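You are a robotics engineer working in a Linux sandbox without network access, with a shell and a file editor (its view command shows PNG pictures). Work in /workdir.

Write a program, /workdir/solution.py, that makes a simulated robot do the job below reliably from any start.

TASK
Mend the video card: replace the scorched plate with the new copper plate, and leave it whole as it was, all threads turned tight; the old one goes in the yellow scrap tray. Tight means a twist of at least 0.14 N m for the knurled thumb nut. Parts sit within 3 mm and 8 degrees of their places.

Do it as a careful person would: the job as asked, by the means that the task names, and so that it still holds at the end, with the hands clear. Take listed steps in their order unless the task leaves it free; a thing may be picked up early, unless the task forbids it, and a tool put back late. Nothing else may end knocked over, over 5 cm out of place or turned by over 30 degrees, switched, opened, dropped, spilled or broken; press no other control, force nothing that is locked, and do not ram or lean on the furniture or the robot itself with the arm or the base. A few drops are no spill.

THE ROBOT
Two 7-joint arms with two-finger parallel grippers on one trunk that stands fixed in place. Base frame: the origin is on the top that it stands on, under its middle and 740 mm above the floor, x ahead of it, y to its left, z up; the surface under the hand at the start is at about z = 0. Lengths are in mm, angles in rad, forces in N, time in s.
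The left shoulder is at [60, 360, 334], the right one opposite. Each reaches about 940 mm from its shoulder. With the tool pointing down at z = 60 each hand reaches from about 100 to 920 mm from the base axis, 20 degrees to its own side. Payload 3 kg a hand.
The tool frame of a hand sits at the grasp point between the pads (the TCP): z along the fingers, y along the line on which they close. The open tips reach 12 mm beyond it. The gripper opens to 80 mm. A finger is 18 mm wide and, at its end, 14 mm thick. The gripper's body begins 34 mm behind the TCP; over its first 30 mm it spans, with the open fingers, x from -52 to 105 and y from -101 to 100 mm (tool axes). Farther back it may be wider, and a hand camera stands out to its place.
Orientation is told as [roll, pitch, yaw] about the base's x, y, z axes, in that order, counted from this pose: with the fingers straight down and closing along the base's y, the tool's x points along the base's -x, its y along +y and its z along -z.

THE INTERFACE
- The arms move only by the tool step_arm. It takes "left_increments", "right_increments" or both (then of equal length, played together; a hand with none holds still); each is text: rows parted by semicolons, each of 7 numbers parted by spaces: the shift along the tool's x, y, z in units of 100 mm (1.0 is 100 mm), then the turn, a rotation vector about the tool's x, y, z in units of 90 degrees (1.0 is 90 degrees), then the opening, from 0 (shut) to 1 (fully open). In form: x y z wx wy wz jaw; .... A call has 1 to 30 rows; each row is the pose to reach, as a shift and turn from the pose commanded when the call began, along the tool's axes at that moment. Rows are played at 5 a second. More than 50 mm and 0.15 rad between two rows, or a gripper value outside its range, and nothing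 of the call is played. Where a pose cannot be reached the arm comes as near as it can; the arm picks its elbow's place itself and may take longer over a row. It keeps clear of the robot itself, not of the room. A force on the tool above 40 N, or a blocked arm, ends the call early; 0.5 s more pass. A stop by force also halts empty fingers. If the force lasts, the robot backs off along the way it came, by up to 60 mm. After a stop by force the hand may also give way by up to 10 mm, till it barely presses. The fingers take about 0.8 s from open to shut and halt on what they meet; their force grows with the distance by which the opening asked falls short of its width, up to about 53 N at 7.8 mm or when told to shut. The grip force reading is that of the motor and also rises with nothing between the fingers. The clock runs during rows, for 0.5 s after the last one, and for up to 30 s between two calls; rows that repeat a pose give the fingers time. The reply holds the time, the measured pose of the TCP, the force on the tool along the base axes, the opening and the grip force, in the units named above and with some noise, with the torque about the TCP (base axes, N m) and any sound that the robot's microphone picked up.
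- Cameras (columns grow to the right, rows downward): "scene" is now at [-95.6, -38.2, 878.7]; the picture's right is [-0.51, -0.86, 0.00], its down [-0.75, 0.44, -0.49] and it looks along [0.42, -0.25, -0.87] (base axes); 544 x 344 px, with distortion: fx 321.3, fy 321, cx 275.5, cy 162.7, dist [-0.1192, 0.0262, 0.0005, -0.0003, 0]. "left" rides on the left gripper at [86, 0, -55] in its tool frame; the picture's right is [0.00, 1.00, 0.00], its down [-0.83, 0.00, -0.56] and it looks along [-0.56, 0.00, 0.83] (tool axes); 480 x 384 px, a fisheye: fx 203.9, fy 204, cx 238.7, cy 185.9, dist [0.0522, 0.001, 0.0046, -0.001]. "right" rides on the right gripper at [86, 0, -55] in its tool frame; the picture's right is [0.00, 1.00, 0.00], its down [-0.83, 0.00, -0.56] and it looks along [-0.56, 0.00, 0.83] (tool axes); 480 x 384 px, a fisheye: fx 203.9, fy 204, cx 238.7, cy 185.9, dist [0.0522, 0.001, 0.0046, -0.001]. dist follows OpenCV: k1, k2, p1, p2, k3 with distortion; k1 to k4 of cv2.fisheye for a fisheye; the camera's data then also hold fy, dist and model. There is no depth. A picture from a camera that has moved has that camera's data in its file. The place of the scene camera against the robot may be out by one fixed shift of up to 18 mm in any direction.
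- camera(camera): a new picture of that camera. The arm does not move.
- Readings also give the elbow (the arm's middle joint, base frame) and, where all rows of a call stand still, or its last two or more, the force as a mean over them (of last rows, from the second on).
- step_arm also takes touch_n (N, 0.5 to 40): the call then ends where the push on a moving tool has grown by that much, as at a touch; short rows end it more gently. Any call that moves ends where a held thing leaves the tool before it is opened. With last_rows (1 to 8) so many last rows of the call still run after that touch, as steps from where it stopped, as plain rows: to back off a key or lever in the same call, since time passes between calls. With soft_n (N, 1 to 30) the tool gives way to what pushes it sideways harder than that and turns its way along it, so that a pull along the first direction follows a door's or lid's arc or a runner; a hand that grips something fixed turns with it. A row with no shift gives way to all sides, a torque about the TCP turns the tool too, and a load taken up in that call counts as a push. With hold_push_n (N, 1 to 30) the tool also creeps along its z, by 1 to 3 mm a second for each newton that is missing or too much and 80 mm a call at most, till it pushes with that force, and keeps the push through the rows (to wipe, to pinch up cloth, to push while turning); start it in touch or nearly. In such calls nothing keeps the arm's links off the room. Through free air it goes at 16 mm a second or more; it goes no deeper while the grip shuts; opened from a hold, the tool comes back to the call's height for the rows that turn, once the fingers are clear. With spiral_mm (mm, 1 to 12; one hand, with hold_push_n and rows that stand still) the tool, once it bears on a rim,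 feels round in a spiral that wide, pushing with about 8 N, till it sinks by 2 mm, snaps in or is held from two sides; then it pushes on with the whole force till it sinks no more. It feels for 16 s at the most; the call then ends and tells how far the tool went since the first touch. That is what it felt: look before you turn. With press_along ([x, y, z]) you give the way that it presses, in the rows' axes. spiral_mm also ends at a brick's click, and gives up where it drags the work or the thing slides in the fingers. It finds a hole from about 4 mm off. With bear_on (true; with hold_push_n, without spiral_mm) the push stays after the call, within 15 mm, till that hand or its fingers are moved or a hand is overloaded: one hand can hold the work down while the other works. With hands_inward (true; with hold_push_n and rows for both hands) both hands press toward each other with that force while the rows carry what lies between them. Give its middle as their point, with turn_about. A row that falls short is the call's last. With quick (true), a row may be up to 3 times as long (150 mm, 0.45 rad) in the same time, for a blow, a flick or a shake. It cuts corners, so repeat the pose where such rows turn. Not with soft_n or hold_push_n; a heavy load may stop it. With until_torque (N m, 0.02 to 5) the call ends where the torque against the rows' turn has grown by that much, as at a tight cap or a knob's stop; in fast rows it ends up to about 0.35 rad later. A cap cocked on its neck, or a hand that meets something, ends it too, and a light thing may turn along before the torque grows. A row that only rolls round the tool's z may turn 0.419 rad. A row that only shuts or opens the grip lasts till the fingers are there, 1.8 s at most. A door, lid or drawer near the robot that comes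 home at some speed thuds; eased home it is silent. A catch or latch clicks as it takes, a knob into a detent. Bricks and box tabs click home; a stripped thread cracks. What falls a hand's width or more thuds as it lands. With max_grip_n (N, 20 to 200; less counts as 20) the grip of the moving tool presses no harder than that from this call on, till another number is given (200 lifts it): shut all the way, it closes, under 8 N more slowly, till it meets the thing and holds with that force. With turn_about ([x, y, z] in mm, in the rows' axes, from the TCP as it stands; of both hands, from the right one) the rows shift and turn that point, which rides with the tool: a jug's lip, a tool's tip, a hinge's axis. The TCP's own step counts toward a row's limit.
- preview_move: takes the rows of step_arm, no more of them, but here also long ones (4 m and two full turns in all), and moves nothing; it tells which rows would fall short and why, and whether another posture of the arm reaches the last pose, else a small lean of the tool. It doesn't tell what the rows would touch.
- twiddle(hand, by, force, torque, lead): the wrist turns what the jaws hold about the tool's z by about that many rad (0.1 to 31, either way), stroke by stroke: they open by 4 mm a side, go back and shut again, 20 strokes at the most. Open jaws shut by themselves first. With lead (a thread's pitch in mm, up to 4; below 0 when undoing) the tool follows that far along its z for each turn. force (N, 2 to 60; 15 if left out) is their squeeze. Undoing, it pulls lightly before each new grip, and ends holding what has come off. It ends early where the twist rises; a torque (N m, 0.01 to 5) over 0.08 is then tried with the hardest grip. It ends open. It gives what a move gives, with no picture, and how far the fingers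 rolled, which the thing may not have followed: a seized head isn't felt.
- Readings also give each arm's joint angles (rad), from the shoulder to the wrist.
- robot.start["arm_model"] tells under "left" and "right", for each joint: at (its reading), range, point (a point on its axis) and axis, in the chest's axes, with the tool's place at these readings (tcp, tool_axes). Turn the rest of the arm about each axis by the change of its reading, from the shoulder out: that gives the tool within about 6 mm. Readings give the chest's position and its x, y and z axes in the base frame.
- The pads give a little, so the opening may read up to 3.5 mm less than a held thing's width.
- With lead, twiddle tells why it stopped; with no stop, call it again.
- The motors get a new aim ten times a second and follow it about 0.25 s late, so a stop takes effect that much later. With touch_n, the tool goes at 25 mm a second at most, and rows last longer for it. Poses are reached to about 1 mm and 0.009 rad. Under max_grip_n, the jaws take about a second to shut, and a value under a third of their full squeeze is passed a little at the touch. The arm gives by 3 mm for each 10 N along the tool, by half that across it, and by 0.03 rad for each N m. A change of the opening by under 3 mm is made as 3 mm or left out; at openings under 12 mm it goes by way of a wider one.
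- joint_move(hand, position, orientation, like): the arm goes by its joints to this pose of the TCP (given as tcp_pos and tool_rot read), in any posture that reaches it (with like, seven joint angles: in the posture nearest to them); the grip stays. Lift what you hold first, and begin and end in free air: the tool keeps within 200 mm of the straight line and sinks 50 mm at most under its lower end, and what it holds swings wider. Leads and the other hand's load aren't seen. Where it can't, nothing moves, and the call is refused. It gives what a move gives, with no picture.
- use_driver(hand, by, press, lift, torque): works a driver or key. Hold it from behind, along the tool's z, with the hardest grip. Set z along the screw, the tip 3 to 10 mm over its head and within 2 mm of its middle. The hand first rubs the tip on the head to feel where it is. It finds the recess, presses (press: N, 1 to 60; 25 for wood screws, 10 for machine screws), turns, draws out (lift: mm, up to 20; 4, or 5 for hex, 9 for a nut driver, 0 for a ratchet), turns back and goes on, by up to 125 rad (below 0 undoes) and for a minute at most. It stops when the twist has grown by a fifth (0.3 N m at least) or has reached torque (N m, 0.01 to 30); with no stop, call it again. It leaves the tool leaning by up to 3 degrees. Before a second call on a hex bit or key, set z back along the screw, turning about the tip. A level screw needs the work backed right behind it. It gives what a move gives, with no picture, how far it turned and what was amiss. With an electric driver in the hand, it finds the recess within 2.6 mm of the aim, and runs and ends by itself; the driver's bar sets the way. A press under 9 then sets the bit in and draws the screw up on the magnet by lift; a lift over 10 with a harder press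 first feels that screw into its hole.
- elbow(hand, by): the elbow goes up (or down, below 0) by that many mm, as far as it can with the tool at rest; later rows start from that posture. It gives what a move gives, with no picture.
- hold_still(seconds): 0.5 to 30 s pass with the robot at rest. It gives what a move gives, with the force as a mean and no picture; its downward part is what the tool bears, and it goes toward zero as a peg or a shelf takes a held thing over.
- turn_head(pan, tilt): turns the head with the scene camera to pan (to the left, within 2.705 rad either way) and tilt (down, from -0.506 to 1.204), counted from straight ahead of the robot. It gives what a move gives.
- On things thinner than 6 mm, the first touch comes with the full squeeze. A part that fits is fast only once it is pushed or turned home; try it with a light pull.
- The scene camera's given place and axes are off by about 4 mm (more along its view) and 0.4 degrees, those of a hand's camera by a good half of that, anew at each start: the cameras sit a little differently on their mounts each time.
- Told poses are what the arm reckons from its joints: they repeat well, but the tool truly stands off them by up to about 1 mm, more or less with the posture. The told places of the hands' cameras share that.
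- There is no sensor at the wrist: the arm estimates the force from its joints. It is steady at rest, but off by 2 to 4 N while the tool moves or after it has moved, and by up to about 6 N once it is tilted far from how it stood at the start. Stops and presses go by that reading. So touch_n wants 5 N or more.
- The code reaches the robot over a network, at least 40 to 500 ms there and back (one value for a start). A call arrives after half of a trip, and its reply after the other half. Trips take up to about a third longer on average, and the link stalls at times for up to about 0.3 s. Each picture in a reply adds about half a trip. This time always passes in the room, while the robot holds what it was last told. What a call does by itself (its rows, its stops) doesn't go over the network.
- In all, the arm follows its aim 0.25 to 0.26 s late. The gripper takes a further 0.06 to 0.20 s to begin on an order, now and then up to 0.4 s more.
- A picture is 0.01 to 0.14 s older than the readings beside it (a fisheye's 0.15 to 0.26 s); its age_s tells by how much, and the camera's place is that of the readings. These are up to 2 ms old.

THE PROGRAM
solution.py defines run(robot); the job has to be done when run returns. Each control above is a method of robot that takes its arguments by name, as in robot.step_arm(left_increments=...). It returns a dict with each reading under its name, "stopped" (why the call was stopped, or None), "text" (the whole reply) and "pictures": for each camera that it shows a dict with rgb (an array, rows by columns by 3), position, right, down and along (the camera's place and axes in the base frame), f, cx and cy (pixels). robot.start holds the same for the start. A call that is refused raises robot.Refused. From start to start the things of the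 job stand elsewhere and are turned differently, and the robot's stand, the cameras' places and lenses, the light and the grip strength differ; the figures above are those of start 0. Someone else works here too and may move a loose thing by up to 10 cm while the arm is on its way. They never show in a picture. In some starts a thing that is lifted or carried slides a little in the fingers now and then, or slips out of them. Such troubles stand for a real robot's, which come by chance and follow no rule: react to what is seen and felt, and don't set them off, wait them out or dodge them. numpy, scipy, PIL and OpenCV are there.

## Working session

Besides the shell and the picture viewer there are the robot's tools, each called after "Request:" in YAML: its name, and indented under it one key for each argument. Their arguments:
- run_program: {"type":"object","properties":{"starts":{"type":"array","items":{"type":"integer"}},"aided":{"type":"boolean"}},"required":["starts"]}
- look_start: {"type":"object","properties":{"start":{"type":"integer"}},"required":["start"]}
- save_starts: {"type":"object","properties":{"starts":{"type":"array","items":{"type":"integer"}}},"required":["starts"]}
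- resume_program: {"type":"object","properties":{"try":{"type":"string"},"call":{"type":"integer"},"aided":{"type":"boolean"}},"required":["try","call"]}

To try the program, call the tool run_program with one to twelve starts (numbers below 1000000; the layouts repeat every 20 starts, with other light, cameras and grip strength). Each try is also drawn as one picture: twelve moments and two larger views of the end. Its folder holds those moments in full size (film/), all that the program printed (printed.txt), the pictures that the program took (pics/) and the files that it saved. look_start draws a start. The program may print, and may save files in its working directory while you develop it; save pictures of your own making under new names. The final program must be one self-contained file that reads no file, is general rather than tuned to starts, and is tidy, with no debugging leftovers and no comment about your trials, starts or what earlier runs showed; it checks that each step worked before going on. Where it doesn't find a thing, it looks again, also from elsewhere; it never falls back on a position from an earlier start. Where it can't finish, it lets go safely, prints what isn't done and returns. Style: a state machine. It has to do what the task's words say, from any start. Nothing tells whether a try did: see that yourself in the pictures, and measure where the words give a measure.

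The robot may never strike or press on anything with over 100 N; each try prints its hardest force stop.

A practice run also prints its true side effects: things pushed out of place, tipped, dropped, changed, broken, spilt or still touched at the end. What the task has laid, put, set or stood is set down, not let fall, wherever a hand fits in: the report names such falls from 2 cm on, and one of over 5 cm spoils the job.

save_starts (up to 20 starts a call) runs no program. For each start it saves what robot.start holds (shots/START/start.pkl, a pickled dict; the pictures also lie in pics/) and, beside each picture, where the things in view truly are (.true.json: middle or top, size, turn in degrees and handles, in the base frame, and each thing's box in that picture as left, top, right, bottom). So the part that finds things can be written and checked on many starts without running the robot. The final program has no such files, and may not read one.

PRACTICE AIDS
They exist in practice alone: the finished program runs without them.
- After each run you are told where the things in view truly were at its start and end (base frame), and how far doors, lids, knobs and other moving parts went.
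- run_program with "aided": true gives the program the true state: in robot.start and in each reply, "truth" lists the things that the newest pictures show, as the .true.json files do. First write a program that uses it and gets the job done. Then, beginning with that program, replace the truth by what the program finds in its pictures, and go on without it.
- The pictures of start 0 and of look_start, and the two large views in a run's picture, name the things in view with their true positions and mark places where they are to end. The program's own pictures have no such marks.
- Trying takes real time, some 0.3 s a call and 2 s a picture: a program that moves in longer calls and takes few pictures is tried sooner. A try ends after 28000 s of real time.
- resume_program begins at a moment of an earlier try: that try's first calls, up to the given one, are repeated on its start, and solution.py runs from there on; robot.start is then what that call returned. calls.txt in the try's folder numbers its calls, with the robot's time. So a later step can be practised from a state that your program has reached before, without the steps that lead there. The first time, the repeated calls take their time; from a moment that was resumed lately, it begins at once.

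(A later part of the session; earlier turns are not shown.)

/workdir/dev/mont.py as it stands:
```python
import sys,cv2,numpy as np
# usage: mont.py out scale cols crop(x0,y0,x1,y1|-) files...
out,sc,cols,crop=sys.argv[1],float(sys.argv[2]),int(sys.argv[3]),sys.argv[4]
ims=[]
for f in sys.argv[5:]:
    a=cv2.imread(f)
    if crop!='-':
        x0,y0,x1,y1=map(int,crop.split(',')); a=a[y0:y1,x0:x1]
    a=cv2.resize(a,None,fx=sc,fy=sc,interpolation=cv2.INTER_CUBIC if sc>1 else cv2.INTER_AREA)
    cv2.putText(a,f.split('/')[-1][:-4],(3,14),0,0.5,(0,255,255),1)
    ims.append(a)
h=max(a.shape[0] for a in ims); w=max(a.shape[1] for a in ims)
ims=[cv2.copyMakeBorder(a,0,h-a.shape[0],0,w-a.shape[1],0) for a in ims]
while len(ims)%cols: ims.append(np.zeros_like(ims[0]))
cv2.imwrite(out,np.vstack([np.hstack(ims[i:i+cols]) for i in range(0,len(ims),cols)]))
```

View /workdir/tmp/m.png

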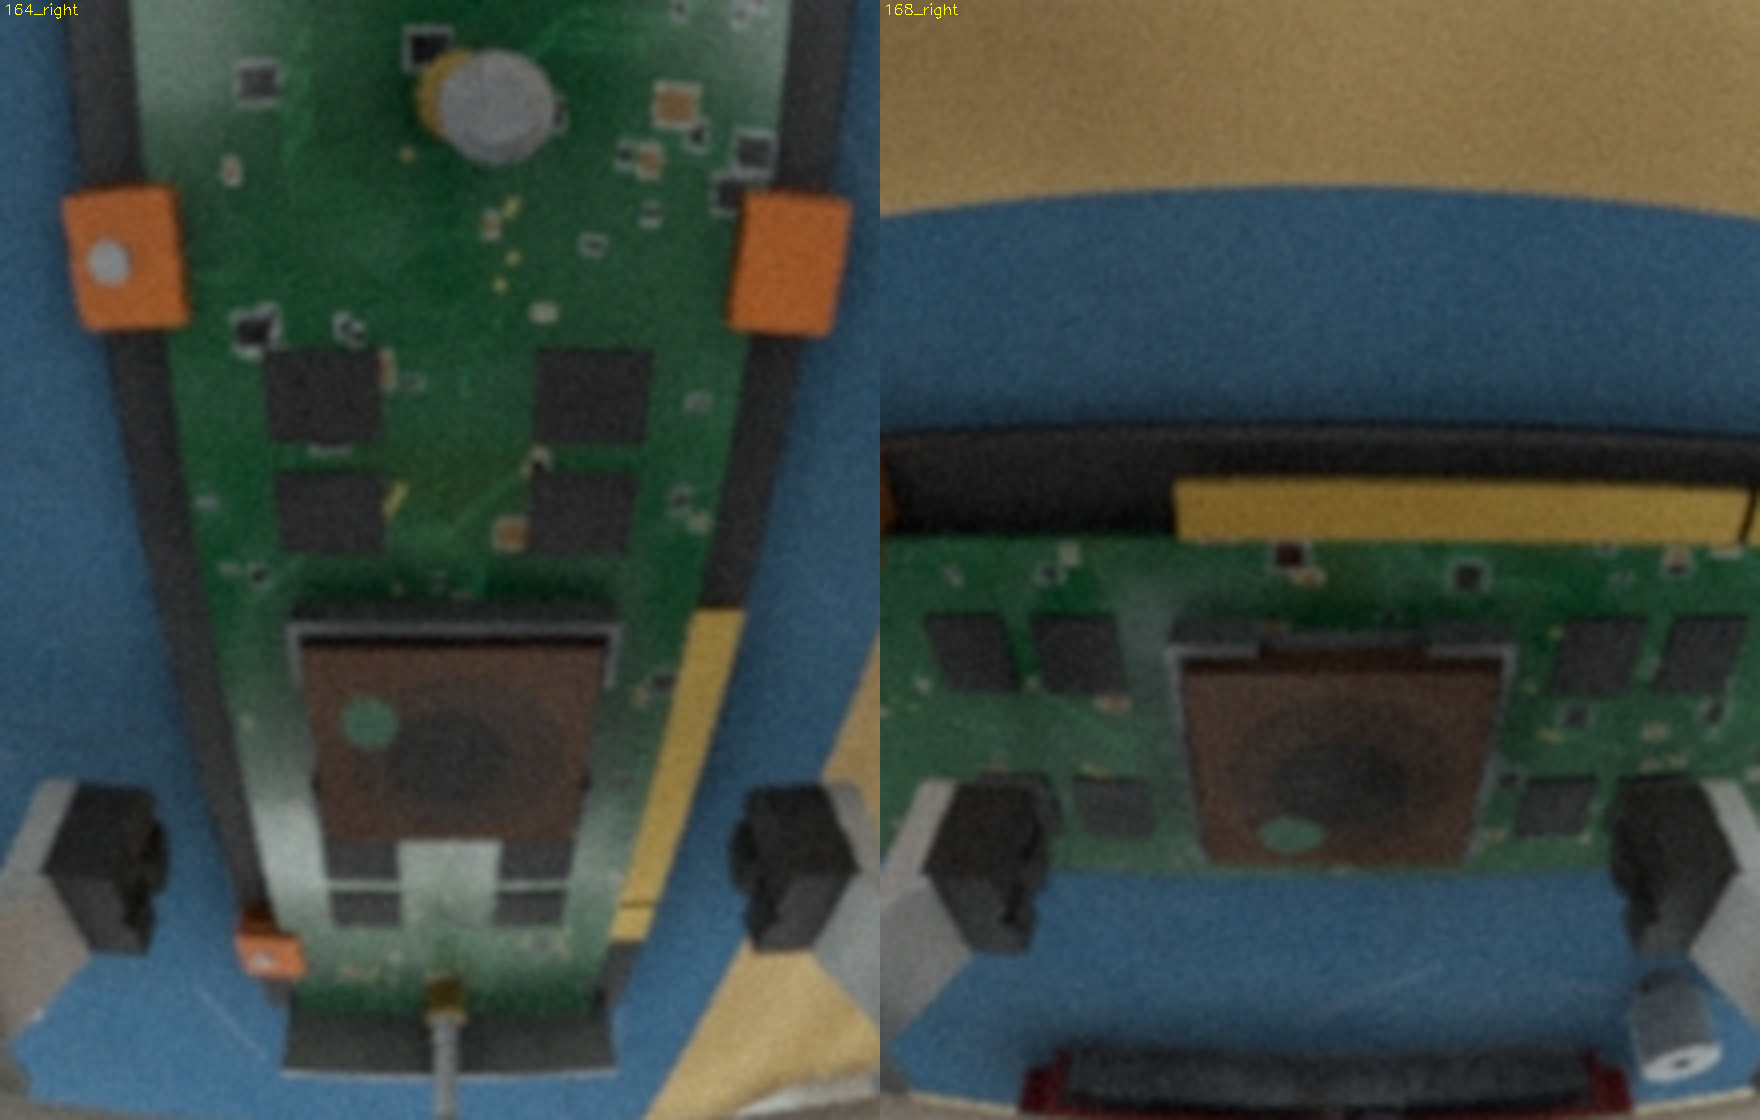

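View /workdir/tmp/m2.png

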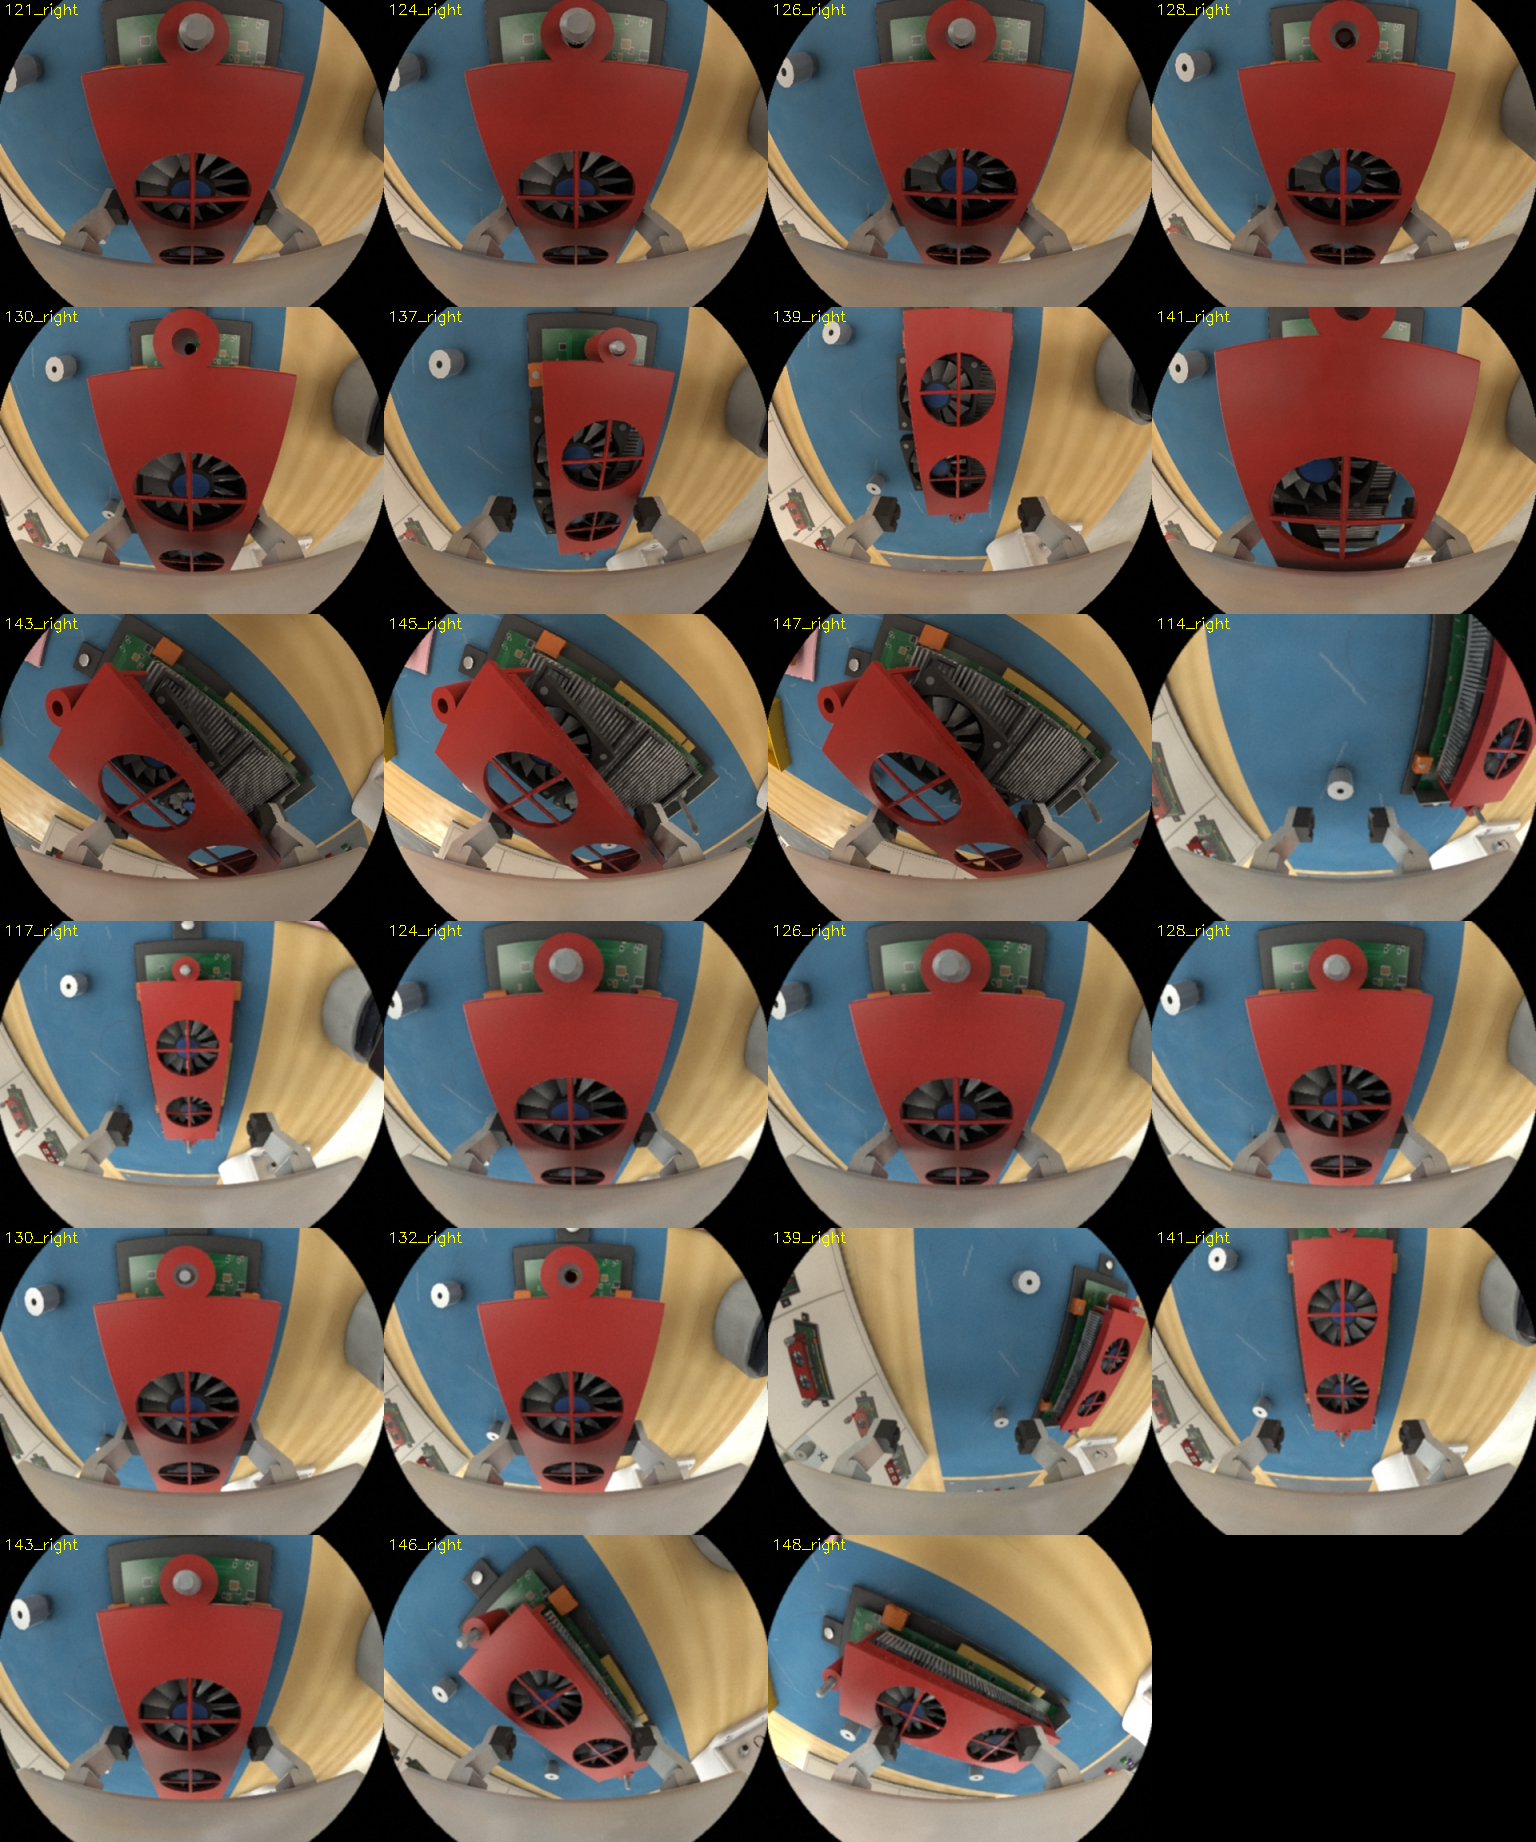

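```bash
cd /workdir; for s in 8 5 12; do echo == $s; grep -A40 -m1 "^at stack" runs/009_start$s/printed.txt | cut -c1-230 | sed 's/ q \[.*//' | grep -v scorched | head -32; done
```

```text
== 8
at stack t 218.7 cmd [195.2  70.4  37.3] [ 8.000e-03 -1.000e-03  1.575e+00] is [195.5, 69.9, 36.3] [0.0, 0.0, 1.573] F [-0.6, -0.8, -0.4] M [0.08, -0.07, -0.01] w 80.0 0.0
gripped t 220.7 cmd [195.2  70.4  37.3] [ 8.000e-03 -1.000e-03  1.575e+00] is [194.9, 70.7, 36.2] [0.0, 0.0, 1.573] F [-0.9, -1.3, -0.3] M [0.07, -0.08, 0.02] w 57.7 41.7
[-0.92, -1.14, -0.36]
   T wide heat sink [195.0, 70.0, 30.0] -90.0 0 [20.0, 40.0] [188.0, 58.0, 20.0]
   T card fan [195.0, 103.0, 42.0] -90.0 0 [36.0, 48.0] [52.0, 52.0, 12.0]
   T card fan [195.0, 37.0, 42.0] -90.0 0 [36.0, 48.0] [52.0, 52.0, 12.0]
   T fan shroud [194.0, 70.0, 38.0] -90.0 0 [23.0, 52.0] [188.0, 58.0, 29.0]
lift t 222.6 cmd [195.2  70.4  46. ] [ 8.000e-03 -1.000e-03  1.575e+00] is [195.1, 70.3, 43.8] [0.0, 0.0, 1.573] F [2.0, -0.8, -2.1] M [0.03, -0.03, -0.15] w 57.4 41.1
[1.23, -0.75, -2.19]
   T wide heat sink [195.0, 70.0, 31.0] -90.0 0 [21.0, 41.0] [188.0, 58.0, 20.0]
   T card fan [195.0, 103.0, 43.0] -90.0 0 [37.0, 49.0] [52.0, 52.0, 12.0]
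   T card fan [195.0, 37.0, 43.0] -90.0 0 [37.0, 49.0] [52.0, 52.0, 12.0]
   T fan shroud [194.0, 70.0, 44.0] -90.0 3 [28.0, 59.0] [188.0, 58.0, 29.0]
lift t 224.7 cmd [195.2  70.4  60. ] [ 8.000e-03 -1.000e-03  1.575e+00] is [195.2, 70.2, 57.8] [-0.002, 0.002, 1.571] F [2.7, -0.1, -3.9] M [0.08, -0.16, 0.06] w 57.4 41.2
[2.59, -0.21, -3.79]
   T wide heat sink [195.0, 70.0, 45.0] -90.0 0 [35.0, 55.0] [188.0, 58.0, 20.0]
   T card fan [195.0, 103.0, 57.0] -90.0 0 [51.0, 63.0] [52.0, 52.0, 12.0]
   T card fan [195.0, 37.0, 57.0] -90.0 0 [51.0, 63.0] [52.0, 52.0, 12.0]
   T fan shroud [194.0, 70.0, 58.0] -90.0 3 [42.0, 73.0] [188.0, 58.0, 29.0]
lift t 226.9 cmd [195.2  70.4  84. ] [ 8.000e-03 -1.000e-03  1.575e+00] is [194.4, 70.0, 81.5] [0.0, 0.0, 1.571] F [1.7, -0.2, -3.5] M [0.07, 0.07, -0.06] w 57.4 40.5
[1.84, -0.22, -3.56]
   T wide heat sink [194.0, 70.0, 69.0] -90.0 0 [59.0, 79.0] [188.0, 58.0, 20.0]
   T card fan [194.0, 103.0, 81.0] -89.0 1 [75.0, 88.0] [52.0, 52.0, 12.0]
   T card fan [194.0, 37.0, 81.0] -90.0 0 [75.0, 87.0] [52.0, 52.0, 12.0]
   T fan shroud [193.0, 70.0, 81.0] -89.0 4 [63.0, 99.0] [188.0, 58.0, 29.0]
STOP stopped in row 3 (right hand): the force on the tool passed its limit at 60 N (the readings are from after the stop); the commanded pose is now the measured one
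STOP stopped in row 4 (right hand): the force on the tool passed its limit at 60 N (the readings are from after the stop); the commanded pose is now the measured one
STOP stopped in row 2 (right hand): the force on the tool changed by as much as was asked; the commanded pose now lies on the row's line, as far along as the tool got
touch t 230.9 cmd [196.4  71.5  64.6] [ 0.016 -0.002  1.572] is [196.4, 71.5, 64.6] [0.016, -0.002, 1.572] F [-0.5, -1.0, 1.7] M [0.08, -0.11, -0.03] w 58.0 42.2
STOP stopped in row 3 (right hand): the force on the tool passed its limit at 56 N (the readings are from after the stop); the commanded pose is now the measured one
stack parked t 233.2 cmd [209.5  71.1  72.2] [ 0.04  -0.005  1.585] is [209.5, 71.1, 72.2] [0.04, -0.005, 1.585] F [0.2, -0.1, -1.3] M [0.08, 0.02, -0.03] w 80.0 0.0
   T copper plate [191.0, -140.0, 16.0] -86.0 0 [13.0, 19.0] [40.0, 40.0, 6.0]
== 5
at stack t 243.1 cmd [195.4  70.2  37.5] [ 0.013 -0.002  1.579] is [194.6, 70.2, 36.0] [0.007, 0.002, 1.576] F [0.9, -1.1, 0.2] M [0.19, 0.01, -0.04] w 79.6 0.0
gripped t 245.8 cmd [195.4  70.2  37.5] [ 0.013 -0.002  1.579] is [194.6, 70.1, 36.0] [0.005, -0.002, 1.576] F [1.0, -1.2, 0.2] M [0.25, 0.28, -0.04] w 57.6 44.9
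[0.99, -1.23, 0.5]
   T wide heat sink [194.0, 70.0, 30.0] -90.0 0 [20.0, 40.0] [188.0, 58.0, 20.0]
   T card fan [194.0, 103.0, 42.0] -90.0 0 [36.0, 48.0] [52.0, 52.0, 12.0]
   T card fan [194.0, 37.0, 42.0] -90.0 0 [36.0, 48.0] [52.0, 52.0, 12.0]
   T fan shroud [194.0, 70.0, 38.0] -90.0 0 [23.0, 52.0] [188.0, 58.0, 29.0]
lift t 248.4 cmd [195.4  70.2  46. ] [ 0.013 -0.002  1.579] is [194.8, 70.2, 44.1] [0.005, -0.004, 1.576] F [0.9, -1.4, -1.2] M [0.27, 0.29, 0.0] w 57.6 44.9
[0.75, -1.52, -1.32]
   T wide heat sink [195.0, 70.0, 30.0] -90.0 0 [20.0, 40.0] [188.0, 58.0, 20.0]
   T card fan [194.0, 103.0, 42.0] -90.0 0 [36.0, 48.0] [52.0, 52.0, 12.0]
   T card fan [195.0, 37.0, 42.0] -90.0 0 [36.0, 48.0] [52.0, 52.0, 12.0]
   T fan shroud [195.0, 70.0, 38.0] -90.0 0 [23.0, 52.0] [188.0, 58.0, 29.0]
lift t 251.2 cmd [195.4  70.2  60. ] [ 0.013 -0.002  1.579] is [194.5, 70.2, 58.7] [0.005, -0.004, 1.576] F [0.7, -1.1, -3.7] M [0.05, 0.29, 0.0] w 57.6 45.0
[0.56, -1.04, -3.65]
   T wide heat sink [194.0, 70.0, 45.0] -90.0 0 [34.0, 55.0] [188.0, 58.0, 20.0]
   T card fan [194.0, 103.0, 56.0] -90.0 0 [50.0, 63.0] [52.0, 52.0, 12.0]
   T card fan [194.0, 37.0, 57.0] -90.0 0 [50.0, 63.0] [52.0, 52.0, 12.0]
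   T fan shroud [194.0, 70.0, 52.0] -90.0 0 [37.0, 67.0] [188.0, 58.0, 29.0]
lift t 254.2 cmd [195.4  70.2  84. ] [ 0.013 -0.002  1.579] is [194.6, 69.7, 82.0] [0.005, -0.004, 1.576] F [0.2, -1.0, -4.0] M [0.22, 0.36, -0.05] w 57.6 44.6
[0.31, -1.06, -3.91]
   T wide heat sink [194.0, 70.0, 68.0] -90.0 0 [58.0, 78.0] [188.0, 58.0, 20.0]
   T card fan [194.0, 103.0, 80.0] -90.0 0 [74.0, 86.0] [52.0, 52.0, 12.0]
   T card fan [195.0, 37.0, 80.0] -90.0 0 [74.0, 86.0] [52.0, 52.0, 12.0]
   T fan shroud [195.0, 70.0, 76.0] -90.0 0 [61.0, 90.0] [188.0, 58.0, 29.0]
STOP stopped in row 3 (right hand): the force on the tool passed its limit at 58 N (the readings are from after the stop); the commanded pose is now the measured one
STOP stopped in row 3 (right hand): the force on the tool passed its limit at 59 N (the readings are from after the stop); the commanded pose is now the measured one
STOP stopped in row 3 (right hand): the force on the tool changed by as much as was asked; the commanded pose now lies on the row's line, as far along as the tool got
touch t 259.2 cmd [196.6  70.7  67. ] [ 0.014 -0.005  1.578] is [196.6, 70.7, 67.0] [0.014, -0.005, 1.578] F [0.9, -0.6, 0.2] M [0.1, 0.33, -0.26] w 57.2 42.8
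stack parked t 262.8 cmd [360.  70. 110.] [ 0.014 -0.005  1.578] is [360.9, 70.0, 109.7] [0.016, -0.005, 1.578] F [0.1, 0.1, -0.5] M [0.0, 0.23, -0.14] w 79.9 0.0
   T copper plate [92.0, -108.0, 16.0] -87.0 0 [13.0, 19.0] [40.0, 40.0, 6.0]
   T wide heat sink [195.0, 70.0, 30.0] -90.0 0 [20.0, 40.0] [188.0, 58.0, 20.0]
== 12
at stack t 289.4 cmd [195.1  69.9  37. ] [0.009 0.003 1.575] is [194.2, 69.5, 36.1] [0.0, -0.002, 1.569] F [1.5, 0.2, -1.4] M [-0.01, 0.15, 0.06] w 79.6 0.0
gripped t 291.9 cmd [195.1  69.9  37. ] [0.009 0.003 1.575] is [194.6, 69.5, 36.1] [-0.002, 0.0, 1.573] F [2.3, 0.0, -1.0] M [0.03, 0.26, 0.04] w 57.5 41.7
[2.2, 0.09, -1.11]
   T wide heat sink [195.0, 70.0, 30.0] -90.0 0 [20.0, 40.0] [188.0, 58.0, 20.0]
   T card fan [194.0, 103.0, 42.0] -90.0 0 [36.0, 48.0] [52.0, 52.0, 12.0]
   T card fan [194.0, 37.0, 42.0] -90.0 0 [36.0, 48.0] [52.0, 52.0, 12.0]
   T fan shroud [194.0, 70.0, 38.0] -90.0 0 [23.0, 52.0] [188.0, 58.0, 29.0]
lift t 294.2 cmd [195.1  69.9  46. ] [0.009 0.003 1.575] is [194.8, 69.4, 43.6] [0.0, 0.003, 1.573] F [1.4, -0.3, -3.9] M [0.08, 0.24, -0.07] w 57.5 42.3
[1.56, -0.37, -5.33]
   T wide heat sink [195.0, 70.0, 37.0] -90.0 0 [27.0, 48.0] [188.0, 58.0, 20.0]
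   T card fan [194.0, 103.0, 50.0] -90.0 0 [43.0, 56.0] [52.0, 52.0, 12.0]
   T card fan [194.0, 37.0, 49.0] -90.0 0 [43.0, 55.0] [52.0, 52.0, 12.0]
   T fan shroud [194.0, 70.0, 45.0] -90.0 0 [30.0, 60.0] [188.0, 58.0, 29.0]
lift t 296.7 cmd [195.1  69.9  60. ] [0.009 0.003 1.575] is [194.9, 69.3, 58.8] [0.0, 0.003, 1.573] F [2.0, 0.9, -5.0] M [0.04, 0.42, -0.11] w 57.5 41.7
[2.02, 0.86, -4.93]
   T wide heat sink [195.0, 70.0, 53.0] -90.0 0 [42.0, 63.0] [188.0, 58.0, 20.0]
   T card fan [194.0, 103.0, 65.0] -90.0 0 [59.0, 71.0] [52.0, 52.0, 12.0]
   T card fan [195.0, 37.0, 64.0] -90.0 0 [58.0, 71.0] [52.0, 52.0, 12.0]
   T fan shroud [195.0, 70.0, 60.0] -90.0 0 [45.0, 75.0] [188.0, 58.0, 29.0]
lift t 299.5 cmd [195.1  69.9  84. ] [0.009 0.003 1.575] is [194.2, 69.4, 82.3] [0.0, 0.003, 1.573] F [0.4, 1.4, -5.4] M [-0.12, 0.11, -0.06] w 57.5 42.2
[0.34, 1.43, -5.32]
   T wide heat sink [194.0, 70.0, 76.0] -90.0 0 [66.0, 87.0] [188.0, 58.0, 20.0]
   T card fan [194.0, 103.0, 88.0] -90.0 0 [82.0, 94.0] [52.0, 52.0, 12.0]
   T card fan [194.0, 37.0, 88.0] -90.0 0 [82.0, 94.0] [52.0, 52.0, 12.0]
   T fan shroud [194.0, 70.0, 84.0] -90.0 0 [69.0, 99.0] [188.0, 58.0, 29.0]
STOP stopped in row 4 (right hand): the force on the tool changed by as much as was asked; the commanded pose now lies on the row's line, as far along as the tool got
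touch t 306.1 cmd [359.5  69.9  16.4] [0.    0.003 1.573] is [359.5, 69.9, 16.4] [0.0, 0.003, 1.573] F [-1.3, 0.8, -3.6] M [0.0, 0.08, 0.04] w 57.5 41.6
stack parked t 309.3 cmd [360.  70. 110.] [0.    0.003 1.573] is [360.2, 68.9, 109.7] [0.0, 0.003, 1.571] F [-0.3, 0.4, -1.6] M [-0.03, 0.0, -0.01] w 79.6 0.1
   T copper plate [171.0, -115.0, 16.0] -104.0 0 [13.0, 19.0] [40.0, 40.0, 6.0]
   T wide heat sink [359.0, 71.0, 10.0] -90.0 0 [0.0, 20.0] [188.0, 58.0, 20.0]
   T card fan [359.0, 104.0, 22.0] -90.0 0 [16.0, 28.0] [52.0, 52.0, 12.0]
   T card fan [359.0, 38.0, 22.0] -90.0 0 [16.0, 28.0] [52.0, 52.0, 12.0]
```

```bash
cd /workdir; mkdir -p tmp/s; for i in 0 2 4 6 7 11 13 14 15 16 18 19; do cp shots/$i/pics/000_scene.png tmp/s/s$i.png; done; python3 dev/mont.py tmp/m.png 1 3 - tmp/s/s{0,2,4,6,7,11,13,14,15,16,18,19}.png; python3 - <<'E'
import pickle,json,numpy as np
for i in range(20):
    s=pickle.load(open(f'shots/{i}/start.pkl','rb'))
    T=json.load(open(f'shots/{i}/pics/000_scene.true.json'))['things']
    g=lambda n:[(t['centre'][:2],t['yaw']) for t in T if n in t['name'] and 'centre' in t]
    print(i,'card',g('shroud'),'cu',g('copper'),'tray',g('tray'),'leaf',g('leaflet'),'L',np.round(s['left_tcp_pos']),'R',np.round(s['right_tcp_pos']))
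print(s.keys()); print(s['arm_model']['left'] if 0 else '', s['chest position'], s['chest axes'])
E
```

```text
0 card [([245.0, -280.0], -90.0)] cu [([193.0, -496.0], -67.0)] tray [([366.0, -568.0], -90.0)] leaf [([575.0, -270.0], -100.0)] L [514. -38. 291.] R [ 403. -534.  350.]
1 card [([245.0, -280.0], -90.0)] cu [([211.0, -490.0], -105.0)] tray [([366.0, -568.0], -90.0)] leaf [([540.0, -227.0], -98.0)] L [550. -44. 283.] R [ 466. -522.  269.]
2 card [([245.0, -280.0], -90.0)] cu [([218.0, -487.0], -87.0)] tray [([366.0, -568.0], -90.0)] leaf [([576.0, -216.0], -107.0)] L [556. -35. 342.] R [ 370. -529.  289.]
3 card [([245.0, -280.0], -90.0)] cu [([219.0, -485.0], -101.0)] tray [([366.0, -568.0], -90.0)] leaf [([553.0, -391.0], -95.0)] L [ 603. -103.  300.] R [ 381. -526.  293.]
4 card [([258.0, 194.0], -135.0)] cu [([104.0, 174.0], -163.0)] tray [] leaf [([454.0, 43.0], -154.0)] L [376. 462. 322.] R [557.  60. 308.]
5 card [([195.0, 70.0], -90.0)] cu [([92.0, -108.0], -87.0)] tray [([316.0, -218.0], -90.0)] leaf [([548.0, 99.0], -81.0)] L [620. 266. 359.] R [ 547. -288.  279.]
6 card [([258.0, 194.0], -135.0)] cu [([77.0, 213.0], -127.0)] tray [] leaf [([465.0, 48.0], -136.0)] L [450. 499. 309.] R [645.   9. 324.]
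7 card [([195.0, 70.0], -90.0)] cu [([172.0, -136.0], -95.0)] tray [([316.0, -218.0], -90.0)] leaf [([541.0, 123.0], -77.0), ([901.0, 60.0], 90.0)] L [613. 190. 364.] R [ 505. -184.  335.]
8 card [([195.0, 70.0], -90.0)] cu [([191.0, -140.0], -86.0)] tray [([316.0, -218.0], -90.0)] leaf [([538.0, 162.0], -86.0), ([901.0, 60.0], 90.0)] L [615. 189. 298.] R [ 580. -288.  314.]
9 card [([258.0, 194.0], -135.0)] cu [([96.0, 203.0], -118.0)] tray [] leaf [([493.0, 64.0], -127.0)] L [402. 535. 373.] R [558.  48. 326.]
10 card [([245.0, -280.0], -90.0)] cu [([218.0, -531.0], -88.0)] tray [([366.0, -568.0], -90.0)] leaf [([564.0, -231.0], -87.0)] L [542. -10. 335.] R [ 306. -470.  355.]
11 card [([245.0, -380.0], -90.0)] cu [([142.0, -541.0], -72.0)] tray [([366.0, -668.0], -90.0)] leaf [([530.0, -334.0], -79.0)] L [553. -57. 331.] R [ 383. -445.  340.]
12 card [([195.0, 70.0], -90.0)] cu [([171.0, -115.0], -104.0)] tray [([316.0, -218.0], -90.0)] leaf [([544.0, 78.0], -81.0)] L [567. 252. 368.] R [ 490. -242.  309.]
13 card [([245.0, -380.0], -90.0)] cu [([145.0, -585.0], -118.0)] tray [([366.0, -668.0], -90.0)] leaf [([442.0, -350.0], -76.0), ([559.0, 320.0], -90.0)] L [547. -37. 330.] R [ 405. -446.  373.]
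14 card [([245.0, -380.0], -90.0)] cu [([145.0, -593.0], -66.0)] tray [([366.0, -668.0], -90.0)] leaf [([528.0, -292.0], -73.0)] L [558. -42. 364.] R [  69. -780.  290.]
15 card [([25.0, -124.0], 45.0)] cu [([219.0, -79.0], 60.0)] tray [] leaf [] L [523. -56. 357.] R [ 331. -504.  366.]
16 card [([95.0, -124.0], 45.0)] cu [([278.0, 55.0], 20.0)] tray [] leaf [] L [618.  50. 280.] R [ 434. -353.  362.]
17 card [([245.0, -380.0], -90.0)] cu [([117.0, -570.0], -70.0)] tray [([366.0, -668.0], -90.0)] leaf [([476.0, -349.0], -101.0), ([559.0, 320.0], -90.0)] L [601.  -6. 267.] R [ 324. -467.  321.]
18 card [([245.0, -330.0], -90.0)] cu [([179.0, -531.0], -99.0)] tray [([366.0, -618.0], -90.0)] leaf [([457.0, -316.0], -77.0)] L [554. -83. 333.] R [ 452. -508.  373.]
19 card [([195.0, -30.0], -90.0)] cu [([113.0, -136.0], -91.0)] tray [([316.0, -318.0], -90.0)] leaf [([551.0, -3.0], -96.0), ([901.0, -40.0], 90.0)] L [634. -51. 270.] R [ 461. -507.  317.]
dict_keys(['stopped', 'text', 'clock', 'left_tcp_pos', 'left_tool_rot', 'left_force', 'left_moment', 'left_grip_width', 'left_grip_force', 'left_joint angles', 'left_elbow', 'right_tcp_pos', 'right_tool_rot', 'right_force', 'right_moment', 'right_grip_width', 'right_grip_force', 'right_joint angles', 'right_elbow', 'chest position', 'chest axes', 'head pan, tilt', 'pictures', 'arm_model'])
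 [-0.0, 0.0, 333.9] [[1.0, 0.0004, 0.0], [-0.0004, 1.0, 0.0], [0.0, 0.0, 1.0]]
```

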